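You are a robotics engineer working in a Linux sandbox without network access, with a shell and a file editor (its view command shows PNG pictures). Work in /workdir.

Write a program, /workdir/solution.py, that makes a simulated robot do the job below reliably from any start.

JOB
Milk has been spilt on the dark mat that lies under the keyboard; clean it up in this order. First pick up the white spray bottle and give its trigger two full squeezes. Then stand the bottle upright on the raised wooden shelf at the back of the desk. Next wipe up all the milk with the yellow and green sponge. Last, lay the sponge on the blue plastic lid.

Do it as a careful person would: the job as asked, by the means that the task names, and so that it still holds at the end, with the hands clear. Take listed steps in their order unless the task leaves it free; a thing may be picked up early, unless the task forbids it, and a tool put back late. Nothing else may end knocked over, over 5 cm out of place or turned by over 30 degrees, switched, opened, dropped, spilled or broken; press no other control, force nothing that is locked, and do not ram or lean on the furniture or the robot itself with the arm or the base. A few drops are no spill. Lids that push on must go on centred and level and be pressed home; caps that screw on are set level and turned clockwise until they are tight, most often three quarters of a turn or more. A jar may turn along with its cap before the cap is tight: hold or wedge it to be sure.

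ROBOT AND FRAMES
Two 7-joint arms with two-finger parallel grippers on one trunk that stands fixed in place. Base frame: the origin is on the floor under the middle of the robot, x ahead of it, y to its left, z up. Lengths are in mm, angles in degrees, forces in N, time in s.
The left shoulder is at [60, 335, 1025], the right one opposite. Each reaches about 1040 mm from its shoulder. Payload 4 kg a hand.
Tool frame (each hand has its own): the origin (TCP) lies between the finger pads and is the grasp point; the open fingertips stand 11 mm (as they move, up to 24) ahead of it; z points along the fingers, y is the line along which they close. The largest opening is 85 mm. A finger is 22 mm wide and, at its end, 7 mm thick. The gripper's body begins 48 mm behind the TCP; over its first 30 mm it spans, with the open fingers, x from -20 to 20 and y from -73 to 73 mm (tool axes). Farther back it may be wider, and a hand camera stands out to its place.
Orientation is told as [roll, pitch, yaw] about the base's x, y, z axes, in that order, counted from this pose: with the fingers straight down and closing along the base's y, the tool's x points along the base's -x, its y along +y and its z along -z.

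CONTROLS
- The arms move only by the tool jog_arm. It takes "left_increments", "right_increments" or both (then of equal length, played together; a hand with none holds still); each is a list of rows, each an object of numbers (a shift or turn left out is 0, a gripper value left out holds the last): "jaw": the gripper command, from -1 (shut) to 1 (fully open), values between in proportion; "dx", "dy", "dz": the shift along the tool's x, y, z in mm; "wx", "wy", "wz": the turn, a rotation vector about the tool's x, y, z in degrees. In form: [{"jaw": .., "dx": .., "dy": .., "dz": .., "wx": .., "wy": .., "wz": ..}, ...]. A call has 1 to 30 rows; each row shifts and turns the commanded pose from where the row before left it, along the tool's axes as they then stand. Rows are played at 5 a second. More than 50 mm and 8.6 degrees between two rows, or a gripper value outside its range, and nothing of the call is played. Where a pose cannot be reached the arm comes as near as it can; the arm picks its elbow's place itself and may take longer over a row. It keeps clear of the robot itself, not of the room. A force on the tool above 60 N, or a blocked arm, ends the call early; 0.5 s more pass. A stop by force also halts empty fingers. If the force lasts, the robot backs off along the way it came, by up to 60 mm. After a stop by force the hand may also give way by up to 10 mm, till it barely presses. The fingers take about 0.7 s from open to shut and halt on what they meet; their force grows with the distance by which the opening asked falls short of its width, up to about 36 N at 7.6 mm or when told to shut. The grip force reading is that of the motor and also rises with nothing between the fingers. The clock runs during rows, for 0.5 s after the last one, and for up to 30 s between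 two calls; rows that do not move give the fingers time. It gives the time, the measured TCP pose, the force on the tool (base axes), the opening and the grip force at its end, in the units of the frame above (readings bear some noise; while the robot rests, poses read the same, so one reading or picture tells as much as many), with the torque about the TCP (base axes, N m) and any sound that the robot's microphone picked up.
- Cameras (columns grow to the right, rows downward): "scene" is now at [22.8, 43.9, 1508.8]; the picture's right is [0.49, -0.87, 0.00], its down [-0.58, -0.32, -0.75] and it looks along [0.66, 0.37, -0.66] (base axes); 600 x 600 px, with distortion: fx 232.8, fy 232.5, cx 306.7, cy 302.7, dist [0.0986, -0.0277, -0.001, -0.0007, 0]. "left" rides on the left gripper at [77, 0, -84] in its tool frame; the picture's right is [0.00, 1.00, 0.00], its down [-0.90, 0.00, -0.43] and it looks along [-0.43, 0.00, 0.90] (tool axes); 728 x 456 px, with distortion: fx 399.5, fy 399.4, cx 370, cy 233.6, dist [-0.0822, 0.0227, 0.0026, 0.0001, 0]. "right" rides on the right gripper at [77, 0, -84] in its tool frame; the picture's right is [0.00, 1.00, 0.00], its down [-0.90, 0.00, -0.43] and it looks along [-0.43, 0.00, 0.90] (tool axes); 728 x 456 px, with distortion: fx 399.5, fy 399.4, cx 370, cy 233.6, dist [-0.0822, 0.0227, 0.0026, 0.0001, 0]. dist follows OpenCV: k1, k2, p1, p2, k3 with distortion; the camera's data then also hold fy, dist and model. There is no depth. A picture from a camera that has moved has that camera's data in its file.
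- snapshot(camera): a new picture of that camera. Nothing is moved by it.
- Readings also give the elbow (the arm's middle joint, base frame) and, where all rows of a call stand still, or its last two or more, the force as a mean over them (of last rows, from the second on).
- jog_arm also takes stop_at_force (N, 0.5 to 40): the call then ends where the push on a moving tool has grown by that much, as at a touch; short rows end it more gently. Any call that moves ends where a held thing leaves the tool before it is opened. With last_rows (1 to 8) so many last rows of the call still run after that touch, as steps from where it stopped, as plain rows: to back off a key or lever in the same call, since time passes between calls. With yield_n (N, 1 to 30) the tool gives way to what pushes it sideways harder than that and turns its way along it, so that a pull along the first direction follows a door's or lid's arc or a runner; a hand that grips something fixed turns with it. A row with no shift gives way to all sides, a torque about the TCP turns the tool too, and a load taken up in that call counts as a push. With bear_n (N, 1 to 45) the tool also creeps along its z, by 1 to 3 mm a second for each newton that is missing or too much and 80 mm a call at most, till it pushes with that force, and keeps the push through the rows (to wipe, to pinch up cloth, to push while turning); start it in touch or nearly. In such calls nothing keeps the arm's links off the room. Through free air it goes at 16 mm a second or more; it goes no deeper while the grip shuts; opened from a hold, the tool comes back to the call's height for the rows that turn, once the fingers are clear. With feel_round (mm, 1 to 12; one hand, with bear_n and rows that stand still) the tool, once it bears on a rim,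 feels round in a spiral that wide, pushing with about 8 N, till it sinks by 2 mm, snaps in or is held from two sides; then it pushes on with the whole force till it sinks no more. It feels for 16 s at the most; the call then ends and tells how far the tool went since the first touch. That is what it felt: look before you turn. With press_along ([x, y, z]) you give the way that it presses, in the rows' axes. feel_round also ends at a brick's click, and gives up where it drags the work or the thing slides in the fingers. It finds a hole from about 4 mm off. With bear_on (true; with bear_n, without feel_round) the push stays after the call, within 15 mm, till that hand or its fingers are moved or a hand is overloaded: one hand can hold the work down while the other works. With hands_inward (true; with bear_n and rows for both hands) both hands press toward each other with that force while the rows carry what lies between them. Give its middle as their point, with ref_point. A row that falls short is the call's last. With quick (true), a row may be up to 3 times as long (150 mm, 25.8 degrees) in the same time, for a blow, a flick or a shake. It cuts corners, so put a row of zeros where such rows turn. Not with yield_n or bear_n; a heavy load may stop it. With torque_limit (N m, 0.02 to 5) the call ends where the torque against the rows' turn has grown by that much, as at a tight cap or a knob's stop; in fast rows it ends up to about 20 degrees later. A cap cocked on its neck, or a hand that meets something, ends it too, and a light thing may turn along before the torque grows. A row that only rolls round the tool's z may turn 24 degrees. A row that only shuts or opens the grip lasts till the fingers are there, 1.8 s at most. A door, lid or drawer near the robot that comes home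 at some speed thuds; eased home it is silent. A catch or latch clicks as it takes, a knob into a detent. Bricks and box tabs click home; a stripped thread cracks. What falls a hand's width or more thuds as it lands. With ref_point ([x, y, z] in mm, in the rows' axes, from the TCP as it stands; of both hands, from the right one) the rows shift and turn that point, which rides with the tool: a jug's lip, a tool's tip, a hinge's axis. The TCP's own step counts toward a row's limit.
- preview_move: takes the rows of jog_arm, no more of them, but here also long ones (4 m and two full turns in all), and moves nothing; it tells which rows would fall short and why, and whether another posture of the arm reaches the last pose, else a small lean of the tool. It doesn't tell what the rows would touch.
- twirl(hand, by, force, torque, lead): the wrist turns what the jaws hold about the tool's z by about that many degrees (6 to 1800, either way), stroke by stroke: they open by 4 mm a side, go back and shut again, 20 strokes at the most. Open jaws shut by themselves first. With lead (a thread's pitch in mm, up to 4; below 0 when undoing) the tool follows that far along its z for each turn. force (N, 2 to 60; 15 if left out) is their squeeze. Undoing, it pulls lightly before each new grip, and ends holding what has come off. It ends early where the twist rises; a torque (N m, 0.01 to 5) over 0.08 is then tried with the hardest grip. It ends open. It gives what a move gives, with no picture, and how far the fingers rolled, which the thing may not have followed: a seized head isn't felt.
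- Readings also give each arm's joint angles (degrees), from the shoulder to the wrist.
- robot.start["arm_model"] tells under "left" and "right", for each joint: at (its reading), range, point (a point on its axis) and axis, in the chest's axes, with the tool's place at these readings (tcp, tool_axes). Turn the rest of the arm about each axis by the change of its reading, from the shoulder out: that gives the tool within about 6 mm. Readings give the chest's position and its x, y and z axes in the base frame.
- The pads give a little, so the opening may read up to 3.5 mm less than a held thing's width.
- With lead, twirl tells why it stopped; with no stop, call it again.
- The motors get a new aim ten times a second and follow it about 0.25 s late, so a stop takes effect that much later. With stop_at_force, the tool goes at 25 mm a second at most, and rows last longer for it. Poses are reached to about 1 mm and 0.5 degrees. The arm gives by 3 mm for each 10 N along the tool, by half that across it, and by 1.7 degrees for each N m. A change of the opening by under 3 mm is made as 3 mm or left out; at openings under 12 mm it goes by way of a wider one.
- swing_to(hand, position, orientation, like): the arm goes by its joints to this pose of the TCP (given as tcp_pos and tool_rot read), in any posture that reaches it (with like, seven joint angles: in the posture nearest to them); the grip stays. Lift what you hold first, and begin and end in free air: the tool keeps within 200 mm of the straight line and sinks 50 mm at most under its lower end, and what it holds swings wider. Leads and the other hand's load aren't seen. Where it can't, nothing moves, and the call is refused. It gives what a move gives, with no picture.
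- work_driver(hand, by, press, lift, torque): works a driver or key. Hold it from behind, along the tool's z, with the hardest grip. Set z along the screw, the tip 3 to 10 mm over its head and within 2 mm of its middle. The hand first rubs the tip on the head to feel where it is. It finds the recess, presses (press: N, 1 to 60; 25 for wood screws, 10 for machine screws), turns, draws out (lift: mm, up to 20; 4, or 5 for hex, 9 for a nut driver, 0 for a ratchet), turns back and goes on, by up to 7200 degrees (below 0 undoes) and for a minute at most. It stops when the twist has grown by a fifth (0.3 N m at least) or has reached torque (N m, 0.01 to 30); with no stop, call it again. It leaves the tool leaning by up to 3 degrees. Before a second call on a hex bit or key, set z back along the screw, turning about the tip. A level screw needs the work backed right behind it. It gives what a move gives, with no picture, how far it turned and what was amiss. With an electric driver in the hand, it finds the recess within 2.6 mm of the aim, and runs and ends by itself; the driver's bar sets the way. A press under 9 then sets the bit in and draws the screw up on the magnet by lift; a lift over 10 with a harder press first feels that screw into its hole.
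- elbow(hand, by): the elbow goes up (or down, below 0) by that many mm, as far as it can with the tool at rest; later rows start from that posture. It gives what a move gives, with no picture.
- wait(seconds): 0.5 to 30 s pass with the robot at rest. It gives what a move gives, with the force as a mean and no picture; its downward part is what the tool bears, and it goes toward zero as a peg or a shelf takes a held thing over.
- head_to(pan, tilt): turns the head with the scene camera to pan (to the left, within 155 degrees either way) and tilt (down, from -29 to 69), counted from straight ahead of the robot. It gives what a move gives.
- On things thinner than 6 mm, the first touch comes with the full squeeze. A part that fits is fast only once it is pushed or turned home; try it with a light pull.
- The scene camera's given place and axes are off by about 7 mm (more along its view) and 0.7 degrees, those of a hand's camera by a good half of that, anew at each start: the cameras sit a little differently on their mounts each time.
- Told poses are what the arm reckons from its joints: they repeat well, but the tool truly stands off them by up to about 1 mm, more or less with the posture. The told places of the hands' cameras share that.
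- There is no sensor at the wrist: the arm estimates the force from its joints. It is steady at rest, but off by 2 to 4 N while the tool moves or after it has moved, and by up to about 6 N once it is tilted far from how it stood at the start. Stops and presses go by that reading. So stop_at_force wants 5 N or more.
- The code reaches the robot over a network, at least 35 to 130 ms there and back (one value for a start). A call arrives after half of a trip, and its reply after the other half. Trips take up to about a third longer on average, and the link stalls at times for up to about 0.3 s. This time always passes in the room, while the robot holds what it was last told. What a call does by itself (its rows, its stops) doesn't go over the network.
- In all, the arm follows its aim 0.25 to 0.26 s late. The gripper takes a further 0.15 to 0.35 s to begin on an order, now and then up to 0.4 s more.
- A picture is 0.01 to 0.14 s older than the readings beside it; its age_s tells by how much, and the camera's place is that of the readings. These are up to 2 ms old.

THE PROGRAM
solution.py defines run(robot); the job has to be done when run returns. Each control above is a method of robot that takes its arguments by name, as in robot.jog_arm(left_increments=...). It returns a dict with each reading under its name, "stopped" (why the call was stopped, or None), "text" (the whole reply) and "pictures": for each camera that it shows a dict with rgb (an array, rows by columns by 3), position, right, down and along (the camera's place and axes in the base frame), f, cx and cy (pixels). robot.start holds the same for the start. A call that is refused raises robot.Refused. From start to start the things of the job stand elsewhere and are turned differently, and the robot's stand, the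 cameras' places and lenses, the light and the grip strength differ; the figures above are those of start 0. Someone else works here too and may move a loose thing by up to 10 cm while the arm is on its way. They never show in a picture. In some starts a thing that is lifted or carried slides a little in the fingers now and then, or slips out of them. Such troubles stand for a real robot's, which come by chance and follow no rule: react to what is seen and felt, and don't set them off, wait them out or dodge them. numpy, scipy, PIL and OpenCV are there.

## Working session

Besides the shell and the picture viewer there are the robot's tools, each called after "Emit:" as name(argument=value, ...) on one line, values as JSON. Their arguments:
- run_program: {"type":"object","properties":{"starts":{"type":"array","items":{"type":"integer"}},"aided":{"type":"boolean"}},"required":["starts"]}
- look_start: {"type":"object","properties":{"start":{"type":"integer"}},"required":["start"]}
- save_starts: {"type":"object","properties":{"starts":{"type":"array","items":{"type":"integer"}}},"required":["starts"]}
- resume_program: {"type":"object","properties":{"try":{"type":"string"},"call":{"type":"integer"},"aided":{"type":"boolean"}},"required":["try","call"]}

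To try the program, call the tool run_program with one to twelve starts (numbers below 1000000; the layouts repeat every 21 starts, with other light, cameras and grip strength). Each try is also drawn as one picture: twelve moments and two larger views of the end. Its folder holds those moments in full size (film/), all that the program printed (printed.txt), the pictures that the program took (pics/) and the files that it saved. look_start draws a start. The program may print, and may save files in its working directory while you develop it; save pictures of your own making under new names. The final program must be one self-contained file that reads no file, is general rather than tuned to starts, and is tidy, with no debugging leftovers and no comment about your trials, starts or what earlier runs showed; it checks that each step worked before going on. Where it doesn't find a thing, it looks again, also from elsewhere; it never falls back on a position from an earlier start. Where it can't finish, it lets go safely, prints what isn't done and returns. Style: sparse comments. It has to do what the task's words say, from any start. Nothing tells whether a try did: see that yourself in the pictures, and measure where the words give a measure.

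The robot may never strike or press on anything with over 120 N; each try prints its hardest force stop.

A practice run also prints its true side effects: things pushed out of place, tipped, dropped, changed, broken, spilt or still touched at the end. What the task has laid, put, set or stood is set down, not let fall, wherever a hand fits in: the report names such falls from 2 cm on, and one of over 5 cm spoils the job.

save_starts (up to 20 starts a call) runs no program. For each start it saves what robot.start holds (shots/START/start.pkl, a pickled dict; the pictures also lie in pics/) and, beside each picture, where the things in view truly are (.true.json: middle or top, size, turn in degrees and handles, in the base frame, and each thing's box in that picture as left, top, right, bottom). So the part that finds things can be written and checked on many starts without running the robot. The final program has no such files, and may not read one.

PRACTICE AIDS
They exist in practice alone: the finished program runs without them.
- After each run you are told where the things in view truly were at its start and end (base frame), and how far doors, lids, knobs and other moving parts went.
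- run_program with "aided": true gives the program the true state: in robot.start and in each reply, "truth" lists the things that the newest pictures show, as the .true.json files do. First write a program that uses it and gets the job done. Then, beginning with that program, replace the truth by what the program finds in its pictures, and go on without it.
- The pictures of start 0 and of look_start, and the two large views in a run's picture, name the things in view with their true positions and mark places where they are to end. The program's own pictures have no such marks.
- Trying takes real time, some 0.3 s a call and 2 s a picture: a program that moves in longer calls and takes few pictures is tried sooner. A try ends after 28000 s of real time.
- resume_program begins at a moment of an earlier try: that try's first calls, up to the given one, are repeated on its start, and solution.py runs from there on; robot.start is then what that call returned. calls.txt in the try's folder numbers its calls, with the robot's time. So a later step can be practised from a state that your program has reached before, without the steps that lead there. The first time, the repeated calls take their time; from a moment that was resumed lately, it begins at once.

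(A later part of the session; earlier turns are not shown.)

View /workdir/pics/m.png

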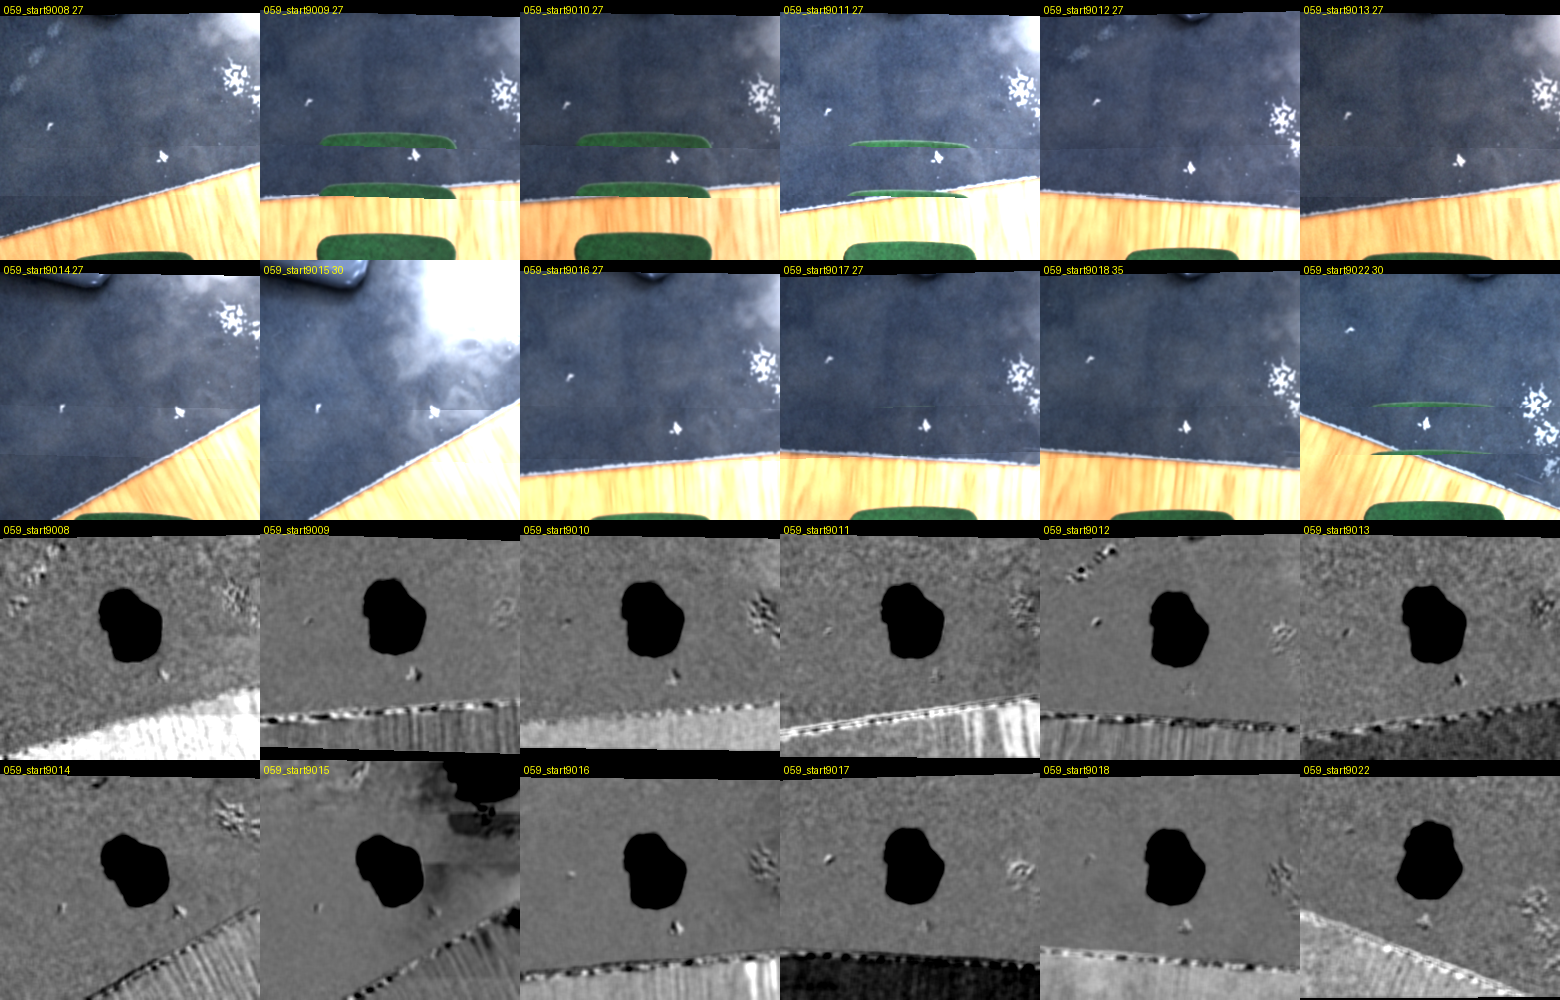

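View /workdir/runs/059_start9015/film.png

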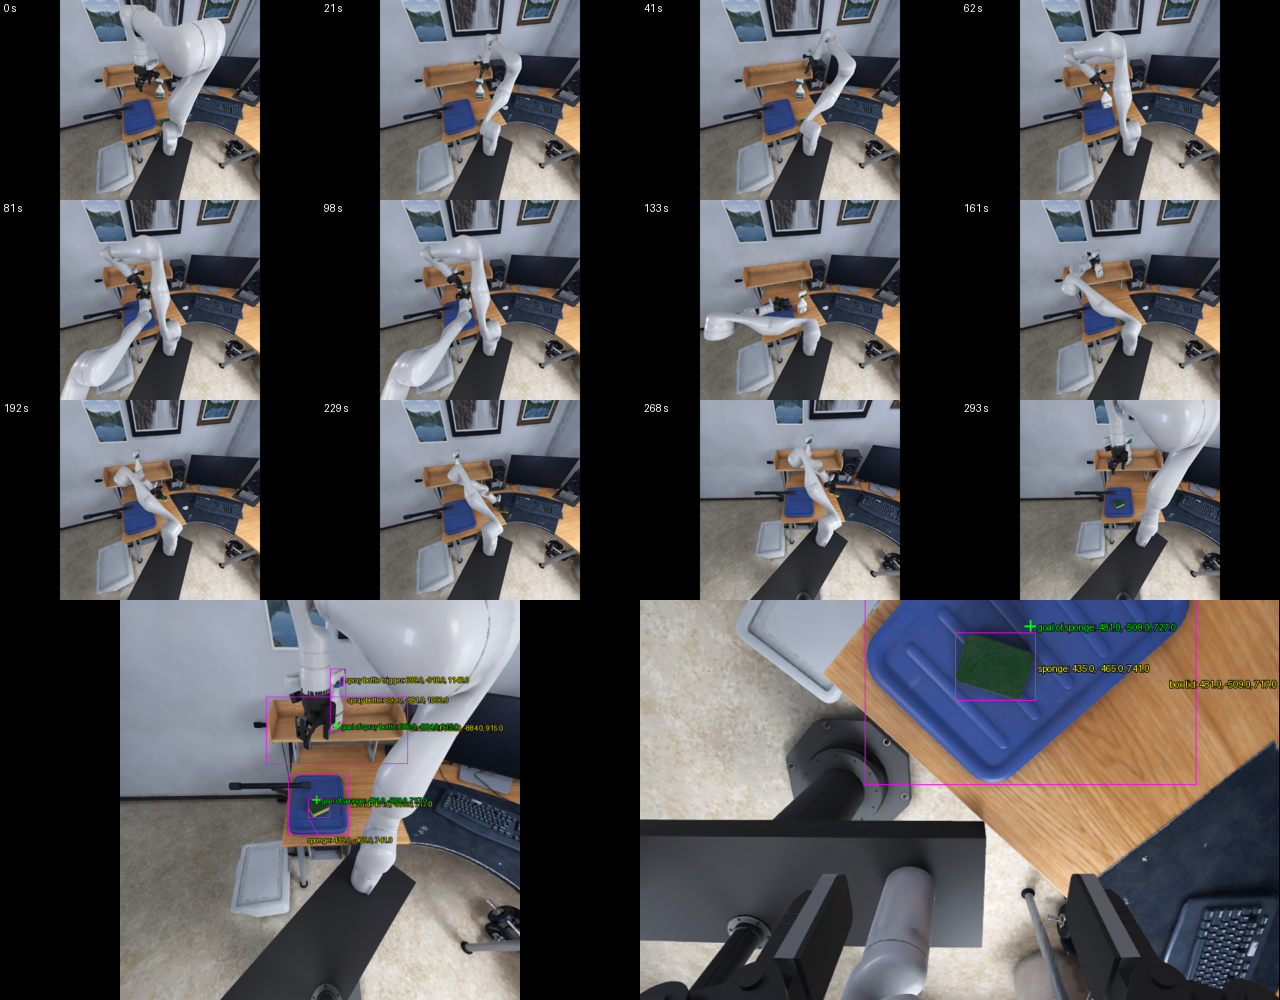

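Emit:
run_program(starts=[9019,9020,9021,9023,9024,9025,9026,9027,9028,9043,9064,9036], aided=false)

```text
start 9019: the program ran to its end; ended at 264 s after 133 calls; force stops 0; side effects: none; picture: runs/060_start9019/film.png
truly, at the start (base frame, mm): spray bottle middle [769.0, 514.0, 840.0], turned -166.0 degrees; spray bottle trigger middle [804.0, 523.0, 930.0], turned to -0.0 degrees (shut 0.0, open 20.0); desk shelf top [813.0, 827.0, 915.0], turned -45.0 degrees; sponge middle [706.0, 371.0, 721.0]; box lid middle [438.0, 622.0, 717.0], turned 45.0 degrees
truly, at the end (base frame, mm): spray bottle middle [779.0, 820.0, 1050.0], turned -132.0 degrees; sponge middle [466.0, 566.0, 741.0]; box lid middle [438.0, 622.0, 717.0], turned 45.0 degrees
truly, parts that move: spray bottle trigger turns from 0 (shut) to 20 (open) degrees: -0 at the start, -0 to 20 on the way, -0 at the end; loudspeaker volume knob turns from 0 (shut) to 270 (open) degrees: 0 at the start, 0 to 0 on the way, 0 at the end; control key slides from 0 (shut) to 4 (open) mm: -0 at the start, -0 to -0 on the way, -0 at the end; shift key slides from 0 (shut) to 4 (open) mm: -0 at the start, -0 to -0 on the way, -0 at the end; function key slides from 0 (shut) to 4 (open) mm: -0 at the start, -0 to -0 on the way, -0 at the end; caps lock key slides from 0 (shut) to 4 (open) mm: -0 at the start, -0 to -0 on the way, -0 at the end; tab key slides from 0 (shut) to 4 (open) mm: -0 at the start, -0 to -0 on the way, -0 at the end; letter z key slides from 0 (shut) to 4 (open) mm: -0 at the start, -0 to -0 on the way, -0 at the end

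start 9020: the program ran to its end; ended at 277 s after 140 calls; force stops 0; side effects: none; picture: runs/060_start9020/film.png
truly, at the start (base frame, mm): spray bottle middle [658.0, 346.0, 840.0], turned 90.0 degrees; spray bottle trigger middle [658.0, 309.0, 930.0], turned to -0.0 degrees (shut 0.0, open 20.0); desk shelf top [849.0, 721.0, 915.0], turned -45.0 degrees; sponge middle [537.0, 232.0, 721.0]; box lid middle [474.0, 516.0, 717.0], turned 45.0 degrees
truly, at the end (base frame, mm): spray bottle middle [826.0, 716.0, 1050.0], turned -175.0 degrees; spray bottle trigger middle [862.0, 719.0, 1140.0], turned to -0.0 degrees (shut 0.0, open 20.0); sponge middle [496.0, 486.0, 741.0]; box lid middle [474.0, 516.0, 717.0], turned 45.0 degrees
truly, parts that move: spray bottle trigger turns from 0 (shut) to 20 (open) degrees: -0 at the start, -0 to 20 on the way, -0 at the end; loudspeaker volume knob turns from 0 (shut) to 270 (open) degrees: 0 at the start, 0 to 0 on the way, 0 at the end; control key slides from 0 (shut) to 4 (open) mm: -0 at the start, -0 to -0 on the way, -0 at the end; shift key slides from 0 (shut) to 4 (open) mm: -0 at the start, -0 to -0 on the way, -0 at the end; function key slides from 0 (shut) to 4 (open) mm: -0 at the start, -0 to -0 on the way, -0 at the end; alt key slides from 0 (shut) to 4 (open) mm: -0 at the start, -0 to -0 on the way, -0 at the end; letter x key slides from 0 (shut) to 4 (open) mm: -0 at the start, -0 to -0 on the way, -0 at the end; letter f key slides from 0 (shut) to 4 (open) mm: -0 at the start, -0 to -0 on the way, -0 at the end

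start 9021: the program ran to its end; ended at 305 s after 163 calls; force stops 0; side effects: none; picture: runs/060_start9021/film.png
truly, at the start (base frame, mm): spray bottle middle [516.0, 177.0, 840.0], turned -19.0 degrees; spray bottle trigger middle [481.0, 189.0, 930.0], turned to -0.0 degrees (shut 0.0, open 20.0); desk shelf top [849.0, 651.0, 915.0], turned -45.0 degrees; sponge middle [634.0, 296.0, 721.0]; box lid middle [474.0, 445.0, 717.0], turned 45.0 degrees
truly, at the end (base frame, mm): spray bottle middle [834.0, 666.0, 1050.0], turned -157.0 degrees; desk shelf top [849.0, 651.0, 915.0], turned -45.0 degrees; sponge middle [516.0, 402.0, 741.0]; box lid middle [474.0, 445.0, 717.0], turned 45.0 degrees
truly, parts that move: spray bottle trigger turns from 0 (shut) to 20 (open) degrees: -0 at the start, -0 to 20 on the way, -0 at the end; second alt key slides from 0 (shut) to 4 (open) mm: -0 at the start, -0 to -0 on the way, -0 at the end; space key slides from 0 (shut) to 4 (open) mm: -0 at the start, -0 to -0 on the way, -0 at the end; menu key slides from 0 (shut) to 4 (open) mm: -0 at the start, -0 to -0 on the way, -0 at the end; second control key slides from 0 (shut) to 4 (open) mm: -0 at the start, -0 to -0 on the way, -0 at the end; comma key slides from 0 (shut) to 4 (open) mm: -0 at the start, -0 to -0 on the way, -0 at the end; dot key slides from 0 (shut) to 4 (open) mm: -0 at the start, -0 to -0 on the way, -0 at the end; letter m key slides from 0 (shut) to 4 (open) mm: -0 at the start, -0 to -0 on the way, -0 at the end

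start 9023: the program ran to its end; ended at 330 s after 168 calls; force stops 0; side effects: none; picture: runs/060_start9023/film.png
truly, at the start (base frame, mm): spray bottle middle [732.0, 312.0, 840.0], turned 75.0 degrees; spray bottle trigger middle [722.0, 276.0, 930.0], turned to -0.0 degrees (shut 0.0, open 20.0); desk shelf top [884.0, 615.0, 915.0], turned -45.0 degrees; sponge middle [599.0, 110.0, 721.0]; box lid middle [509.0, 410.0, 717.0], turned 45.0 degrees
truly, at the end (base frame, mm): spray bottle middle [880.0, 617.0, 1050.0], turned 163.0 degrees; spray bottle trigger middle [915.0, 606.0, 1140.0], turned to -0.0 degrees (shut 0.0, open 20.0); desk shelf top [884.0, 615.0, 915.0], turned -45.0 degrees; sponge middle [536.0, 383.0, 741.0]; box lid middle [509.0, 410.0, 717.0], turned 45.0 degrees
truly, parts that move: spray bottle trigger turns from 0 (shut) to 20 (open) degrees: -0 at the start, -0 to 20 on the way, -0 at the end; loudspeaker volume knob turns from 0 (shut) to 270 (open) degrees: 0 at the start, 0 to 0 on the way, 0 at the end; control key slides from 0 (shut) to 4 (open) mm: -0 at the start, -0 to -0 on the way, -0 at the end; shift key slides from 0 (shut) to 4 (open) mm: -0 at the start, -0 to -0 on the way, -0 at the end; caps lock key slides from 0 (shut) to 4 (open) mm: -0 at the start, -0 to -0 on the way, -0 at the end; tab key slides from 0 (shut) to 4 (open) mm: -0 at the start, -0 to -0 on the way, -0 at the end; tick key slides from 0 (shut) to 4 (open) mm: -0 at the start, -0 to -0 on the way, -0 at the end; function key slides from 0 (shut) to 4 (open) mm: -0 at the start, -0 to -0 on the way, -0 at the end

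start 9024: the program ran to its end; ended at 283 s after 147 calls; force stops 0; side effects: none; picture: runs/060_start9024/film.png
truly, at the start (base frame, mm): spray bottle middle [610.0, 171.0, 840.0], turned 53.0 degrees; spray bottle trigger middle [588.0, 142.0, 930.0], turned to -0.0 degrees (shut 0.0, open 20.0); desk shelf top [884.0, 616.0, 915.0], turned -45.0 degrees; sponge middle [729.0, 239.0, 721.0]; box lid middle [509.0, 410.0, 717.0], turned 45.0 degrees
truly, at the end (base frame, mm): spray bottle middle [876.0, 628.0, 1050.0], turned -153.0 degrees; sponge middle [532.0, 385.0, 741.0]; box lid middle [509.0, 410.0, 717.0], turned 45.0 degrees
truly, parts that move: spray bottle trigger turns from 0 (shut) to 20 (open) degrees: -0 at the start, -0 to 20 on the way, -0 at the end; space key slides from 0 (shut) to 4 (open) mm: -0 at the start, -0 to -0 on the way, -0 at the end; second alt key slides from 0 (shut) to 4 (open) mm: -0 at the start, -0 to -0 on the way, -0 at the end; alt key slides from 0 (shut) to 4 (open) mm: -0 at the start, -0 to -0 on the way, -0 at the end; menu key slides from 0 (shut) to 4 (open) mm: -0 at the start, -0 to -0 on the way, -0 at the end; letter n key slides from 0 (shut) to 4 (open) mm: -0 at the start, -0 to -0 on the way, -0 at the end; letter m key slides from 0 (shut) to 4 (open) mm: -0 at the start, -0 to -0 on the way, -0 at the end; letter b key slides from 0 (shut) to 4 (open) mm: -0 at the start, -0 to -0 on the way, -0 at the end

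start 9025: the program ran to its end; ended at 324 s after 173 calls; force stops 0; side effects: none; picture: runs/060_start9025/film.png
truly, at the start (base frame, mm): spray bottle middle [667.0, 281.0, 840.0], turned -28.0 degrees; spray bottle trigger middle [635.0, 298.0, 930.0], turned to -0.0 degrees (shut 0.0, open 20.0); sponge middle [513.0, 210.0, 721.0]; box lid middle [474.0, 516.0, 717.0], turned 45.0 degrees
truly, at the end (base frame, mm): spray bottle middle [824.0, 715.0, 1050.0], turned 165.0 degrees; spray bottle trigger middle [859.0, 705.0, 1140.0], turned to -0.0 degrees (shut 0.0, open 20.0); sponge middle [520.0, 468.0, 741.0]; box lid middle [474.0, 516.0, 717.0], turned 45.0 degrees
truly, parts that move: spray bottle trigger turns from 0 (shut) to 20 (open) degrees: -0 at the start, -0 to 20 on the way, -0 at the end; loudspeaker volume knob turns from 0 (shut) to 270 (open) degrees: 0 at the start, 0 to 0 on the way, 0 at the end; control key slides from 0 (shut) to 4 (open) mm: -0 at the start, -0 to -0 on the way, -0 at the end; shift key slides from 0 (shut) to 4 (open) mm: -0 at the start, -0 to -0 on the way, -0 at the end; function key slides from 0 (shut) to 4 (open) mm: -0 at the start, -0 to -0 on the way, -0 at the end; caps lock key slides from 0 (shut) to 4 (open) mm: -0 at the start, -0 to -0 on the way, -0 at the end; tab key slides from 0 (shut) to 4 (open) mm: -0 at the start, -0 to -0 on the way, -0 at the end; alt key slides from 0 (shut) to 4 (open) mm: -0 at the start, -0 to -0 on the way, -0 at the end
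Trouble while squeezing the trigger twice: the left arm did not get there: stopped in row 20 (left hand): the held thing left the tool; the commanded pose is now the measured one.
Trouble while squeezing the trigger twice: the left arm did not get there: stopped in row 4 (left hand): the held thing left the tool; the commanded pose is now the measured one.

start 9026: the program ran to its end; ended at 291 s after 149 calls; force stops 0; side effects: none; picture: runs/060_start9026/film.png
truly, at the start (base frame, mm): spray bottle middle [767.0, 392.0, 840.0], turned 62.0 degrees; spray bottle trigger middle [750.0, 359.0, 930.0], turned to -0.0 degrees (shut 0.0, open 20.0); sponge middle [552.0, 148.0, 721.0]; box lid middle [474.0, 445.0, 717.0], turned 45.0 degrees
truly, at the end (base frame, mm): spray bottle middle [819.0, 642.0, 1050.0], turned -52.0 degrees; spray bottle trigger middle [796.0, 671.0, 1140.0], turned to -0.0 degrees (shut 0.0, open 20.0); sponge middle [524.0, 393.0, 741.0]; box lid middle [474.0, 445.0, 717.0], turned 45.0 degrees
truly, parts that move: spray bottle trigger turns from 0 (shut) to 20 (open) degrees: -0 at the start, -0 to 20 on the way, -0 at the end; loudspeaker volume knob turns from 0 (shut) to 270 (open) degrees: 0 at the start, 0 to 0 on the way, 0 at the end; control key slides from 0 (shut) to 4 (open) mm: -0 at the start, -0 to -0 on the way, -0 at the end; shift key slides from 0 (shut) to 4 (open) mm: -0 at the start, -0 to -0 on the way, -0 at the end; caps lock key slides from 0 (shut) to 4 (open) mm: -0 at the start, -0 to -0 on the way, -0 at the end; tab key slides from 0 (shut) to 4 (open) mm: -0 at the start, -0 to -0 on the way, -0 at the end; function key slides from 0 (shut) to 4 (open) mm: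 -0 at the start, -0 to -0 on the way, -0 at the end; tick key slides from 0 (shut) to 4 (open) mm: -0 at the start, -0 to -0 on the way, -0 at the end

start 9027: the program ran to its end; ended at 292 s after 147 calls; force stops 0; side effects: none; picture: runs/060_start9027/film.png
truly, at the start (base frame, mm): spray bottle middle [752.0, 343.0, 840.0], turned -27.0 degrees; spray bottle trigger middle [719.0, 360.0, 930.0], turned to -0.0 degrees (shut 0.0, open 20.0); sponge middle [588.0, 178.0, 721.0]; box lid middle [509.0, 481.0, 717.0], turned 45.0 degrees
truly, at the end (base frame, mm): spray bottle middle [861.0, 673.0, 1050.0], turned 122.0 degrees; spray bottle trigger middle [880.0, 642.0, 1140.0], turned to -0.0 degrees (shut 0.0, open 20.0); sponge middle [535.0, 458.0, 741.0]; box lid middle [509.0, 481.0, 717.0], turned 45.0 degrees
truly, parts that move: spray bottle trigger turns from 0 (shut) to 20 (open) degrees: -0 at the start, -0 to 20 on the way, -0 at the end; loudspeaker volume knob turns from 0 (shut) to 270 (open) degrees: 0 at the start, 0 to 0 on the way, 0 at the end; control key slides from 0 (shut) to 4 (open) mm: -0 at the start, -0 to -0 on the way, -0 at the end; function key slides from 0 (shut) to 4 (open) mm: -0 at the start, -0 to -0 on the way, -0 at the end; shift key slides from 0 (shut) to 4 (open) mm: -0 at the start, -0 to -0 on the way, -0 at the end; caps lock key slides from 0 (shut) to 4 (open) mm: -0 at the start, -0 to -0 on the way, -0 at the end; letter z key slides from 0 (shut) to 4 (open) mm: -0 at the start, -0 to -0 on the way, -0 at the end; letter a key slides from 0 (shut) to 4 (open) mm: -0 at the start, -0 to -0 on the way, -0 at the end

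start 9028: the program ran to its end; ended at 273 s after 145 calls; force stops 0; side effects: none; picture: runs/060_start9028/film.png
truly, at the start (base frame, mm): spray bottle middle [530.0, 227.0, 840.0], turned 156.0 degrees; spray bottle trigger middle [563.0, 212.0, 930.0], turned to -0.0 degrees (shut 0.0, open 20.0); desk shelf top [848.0, 722.0, 915.0], turned -45.0 degrees; sponge middle [752.0, 331.0, 721.0]; box lid middle [474.0, 516.0, 717.0], turned 45.0 degrees
truly, at the end (base frame, mm): spray bottle middle [825.0, 704.0, 1050.0], turned -155.0 degrees; sponge middle [523.0, 461.0, 742.0]; box lid middle [474.0, 516.0, 717.0], turned 45.0 degrees
truly, parts that move: spray bottle trigger turns from 0 (shut) to 20 (open) degrees: -0 at the start, -0 to 20 on the way, -0 at the end; second control key slides from 0 (shut) to 4 (open) mm: -0 at the start, -0 to -0 on the way, -0 at the end; back arrow key slides from 0 (shut) to 4 (open) mm: -0 at the start, -0 to -0 on the way, -0 at the end; menu key slides from 0 (shut) to 4 (open) mm: -0 at the start, -0 to -0 on the way, -0 at the end; down arrow key slides from 0 (shut) to 4 (open) mm: -0 at the start, -0 to -0 on the way, -0 at the end; second alt key slides from 0 (shut) to 4 (open) mm: -0 at the start, -0 to -0 on the way, -0 at the end; forward arrow key slides from 0 (shut) to 4 (open) mm: -0 at the start, -0 to -0 on the way, -0 at the end; second shift key slides from 0 (shut) to 4 (open) mm: -0 at the start, -0 to -0 on the way, -0 at the end

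start 9043: the program ran to its end; ended at 308 s after 157 calls; force stops 0; side effects: none; picture: runs/060_start9043/film.png
truly, at the start (base frame, mm): spray bottle middle [798.0, 341.0, 840.0], turned 72.0 degrees; spray bottle trigger middle [786.0, 306.0, 930.0], turned to -0.0 degrees (shut 0.0, open 20.0); sponge middle [611.0, 307.0, 721.0]; box lid middle [474.0, 445.0, 717.0], turned 45.0 degrees
truly, at the end (base frame, mm): spray bottle middle [829.0, 656.0, 1050.0], turned 176.0 degrees; spray bottle trigger middle [866.0, 654.0, 1140.0], turned to -0.0 degrees (shut 0.0, open 20.0); desk shelf top [849.0, 651.0, 915.0], turned -45.0 degrees; sponge middle [494.0, 419.0, 741.0]; box lid middle [474.0, 445.0, 717.0], turned 45.0 degrees
truly, parts that move: spray bottle trigger turns from 0 (shut) to 20 (open) degrees: -0 at the start, -0 to 20 on the way, -0 at the end; loudspeaker volume knob turns from 0 (shut) to 270 (open) degrees: 0 at the start, 0 to 0 on the way, 0 at the end; control key slides from 0 (shut) to 4 (open) mm: -0 at the start, -0 to -0 on the way, -0 at the end; caps lock key slides from 0 (shut) to 4 (open) mm: -0 at the start, -0 to -0 on the way, -0 at the end; shift key slides from 0 (shut) to 4 (open) mm: -0 at the start, -0 to -0 on the way, -0 at the end; tab key slides from 0 (shut) to 4 (open) mm: -0 at the start, -0 to -0 on the way, -0 at the end; function key slides from 0 (shut) to 4 (open) mm: -0 at the start, -0 to -0 on the way, -0 at the end; alt key slides from 0 (shut) to 4 (open) mm: -0 at the start, -0 to -0 on the way, -0 at the end

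start 9064: the program ran to its end; ended at 353 s after 174 calls; force stops 0; side effects: none; picture: runs/060_start9064/film.png
truly, at the start (base frame, mm): spray bottle middle [798.0, 341.0, 840.0], turned 72.0 degrees; spray bottle trigger middle [786.0, 306.0, 930.0], turned to -0.0 degrees (shut 0.0, open 20.0); desk shelf top [849.0, 651.0, 915.0], turned -45.0 degrees; sponge middle [611.0, 307.0, 721.0]; box lid middle [474.0, 445.0, 717.0], turned 45.0 degrees
truly, at the end (base frame, mm): spray bottle middle [841.0, 656.0, 1050.0], turned -175.0 degrees; spray bottle trigger middle [878.0, 659.0, 1140.0], turned to -0.0 degrees (shut 0.0, open 20.0); desk shelf top [849.0, 651.0, 915.0], turned -45.0 degrees; sponge middle [520.0, 394.0, 741.0]; box lid middle [473.0, 446.0, 717.0], turned 45.0 degrees
truly, parts that move: spray bottle trigger turns from 0 (shut) to 20 (open) degrees: -0 at the start, -0 to 20 on the way, -0 at the end; loudspeaker volume knob turns from 0 (shut) to 270 (open) degrees: 0 at the start, 0 to 0 on the way, 0 at the end; control key slides from 0 (shut) to 4 (open) mm: -0 at the start, -0 to -0 on the way, -0 at the end; caps lock key slides from 0 (shut) to 4 (open) mm: -0 at the start, -0 to -0 on the way, -0 at the end; shift key slides from 0 (shut) to 4 (open) mm: -0 at the start, -0 to -0 on the way, -0 at the end; tab key slides from 0 (shut) to 4 (open) mm: -0 at the start, -0 to -0 on the way, -0 at the end; tick key slides from 0 (shut) to 4 (open) mm: -0 at the start, -0 to -0 on the way, -0 at the end; function key slides from 0 (shut) to 4 (open) mm: -0 at the start, -0 to -0 on the way, -0 at the end

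start 9036: the program ran to its end; ended at 265 s after 136 calls; force stops 0; side effects: none; picture: runs/060_start9036/film.png
truly, at the start (base frame, mm): spray bottle middle [409.0, -844.0, 840.0], turned -163.0 degrees; spray bottle trigger middle [444.0, -833.0, 930.0], turned to -0.0 degrees (shut 0.0, open 20.0); desk shelf top [686.0, -884.0, 915.0], turned -135.0 degrees; sponge middle [187.0, -536.0, 721.0]; box lid middle [481.0, -509.0, 717.0], turned -45.0 degrees
truly, at the end (base frame, mm): spray bottle middle [697.0, -880.0, 1050.0], turned 115.0 degrees; spray bottle trigger middle [712.0, -913.0, 1140.0], turned to -0.0 degrees (shut 0.0, open 20.0); desk shelf top [686.0, -884.0, 915.0], turned -135.0 degrees; sponge middle [501.0, -637.0, 742.0]; box lid middle [481.0, -509.0, 717.0], turned -45.0 degrees
truly, parts that move: spray bottle trigger turns from 0 (shut) to 20 (open) degrees: -0 at the start, -0 to 20 on the way, -0 at the end; loudspeaker volume knob turns from 0 (shut) to 270 (open) degrees: 0 at the start, 0 to 0 on the way, 0 at the end; control key slides from 0 (shut) to 4 (open) mm: -0 at the start, -0 to -0 on the way, -0 at the end; shift key slides from 0 (shut) to 4 (open) mm: -0 at the start, -0 to -0 on the way, -0 at the end; caps lock key slides from 0 (shut) to 4 (open) mm: -0 at the start, -0 to -0 on the way, -0 at the end; tab key slides from 0 (shut) to 4 (open) mm: -0 at the start, -0 to -0 on the way, -0 at the end; function key slides from 0 (shut) to 4 (open) mm: -0 at the start, -0 to -0 on the way, -0 at the end; alt key slides from 0 (shut) to 4 (open) mm: -0 at the start, -0 to -0 on the way, -0 at the end
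```

```bash
cd /workdir; python3 dev/verify.py 060; cp pics/m.png pics/v060.png; python3 dev/diffall.py 060; cp pics/m.png pics/d060.png; python3 -c "
from PIL import Image
a=Image.open('pics/v060.png');b=Image.open('pics/d060.png')
W=Image.new('RGB',(a.width,a.height+b.height));W.paste(a,(0,0));W.paste(b,(0,a.height));W.save('pics/m.png')"; grep -H . runs/060_*/printed.txt; ls runs/060_start9025 runs/060_start9025/pics | head -100; sed -n 10,75p runs/060_start9025/calls.txt | tr '\n' ';'
```

```text
12
12
runs/060_start9025/printed.txt:Trouble while squeezing the trigger twice: the left arm did not get there: stopped in row 20 (left hand): the held thing left the tool; the commanded pose is now the measured one.
runs/060_start9025/printed.txt:Trouble while squeezing the trigger twice: the left arm did not get there: stopped in row 4 (left hand): the held thing left the tool; the commanded pose is now the measured one.
runs/060_start9025:
calls.txt
film
film.png
pics
printed.txt
solution.py

runs/060_start9025/pics:
000_left.json
000_left.png
000_right.json
000_right.png
000_scene.json
000_scene.png
008_left.json
008_left.png
013_left.json
013_left.png
017_left.json
017_left.png
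031_left.json
031_left.png
036_left.json
036_left.png
040_left.json
040_left.png
052_left.json
052_left.png
057_left.json
057_left.png
061_left.json
061_left.png
073_right.json
073_right.png
077_right.json
077_right.png
096_right.json
096_right.png
104_left.json
104_left.png
115_left.json
115_left.png
119_left.json
119_left.png
134_left.json
134_left.png
138_left.json
138_left.png
146_left.json
146_left.png
149_left.json
149_left.png
157_left.json
157_left.png
160_left.json
160_left.png
163_left.json
163_left.png
182_left.json
182_left.png
185_left.json
185_left.png
188_left.json
188_left.png
190_left.json
190_left.png
193_scene.json
193_scene.png
201_left.json
201_left.png
203_left.json
203_left.png
206_scene.json
206_scene.png
10 20.7 s snapshot;11 22.2 s jog_arm;12 23.3 s wait;13 23.4 s snapshot;14 24.5 s jog_arm;15 26.7 s jog_arm;16 29.3 s jog_arm;17 31.4 s jog_arm;18 36.3 s jog_arm;19 37.6 s wait;20 38.9 s wait;21 42.4 s jog_arm;22 44.2 s jog_arm;23 45.3 s wait;24 45.4 s snapshot;25 47.4 s jog_arm;26 49.2 s jog_arm;27 50.3 s wait;28 50.4 s snapshot;29 51.9 s jog_arm;30 53.0 s wait;31 53.1 s snapshot;32 54.3 s jog_arm;33 56.2 s jog_arm;34 58.8 s jog_arm;35 60.3 s jog_arm;36 61.6 s wait;37 62.9 s wait;38 65.7 s jog_arm;39 67.4 s jog_arm;40 68.5 s wait;41 68.6 s snapshot;42 70.8 s jog_arm;43 72.6 s jog_arm;44 73.6 s wait;45 73.7 s snapshot;46 75.3 s jog_arm;47 76.3 s wait;48 76.4 s snapshot;49 77.6 s jog_arm;50 79.6 s jog_arm;51 82.3 s jog_arm;52 83.7 s jog_arm;53 86.8 s jog_arm;54 92.0 s jog_arm;55 94.9 s jog_arm;56 95.7 s jog_arm;57 96.8 s wait;58 96.9 s snapshot;59 98.3 s jog_arm;60 99.4 s wait;61 99.5 s snapshot;62 101.4 s jog_arm;63 103.6 s jog_arm;64 105.2 s jog_arm;65 107.0 s jog_arm;66 108.4 s jog_arm;67 110.2 s jog_arm;68 112.4 s jog_arm;69 113.8 s jog_arm;70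 115.6 s jog_arm;71 117.0 s jog_arm;72 118.8 s jog_arm;73 120.5 s jog_arm;74 122.3 s jog_arm;75 123.4 s wait;
```

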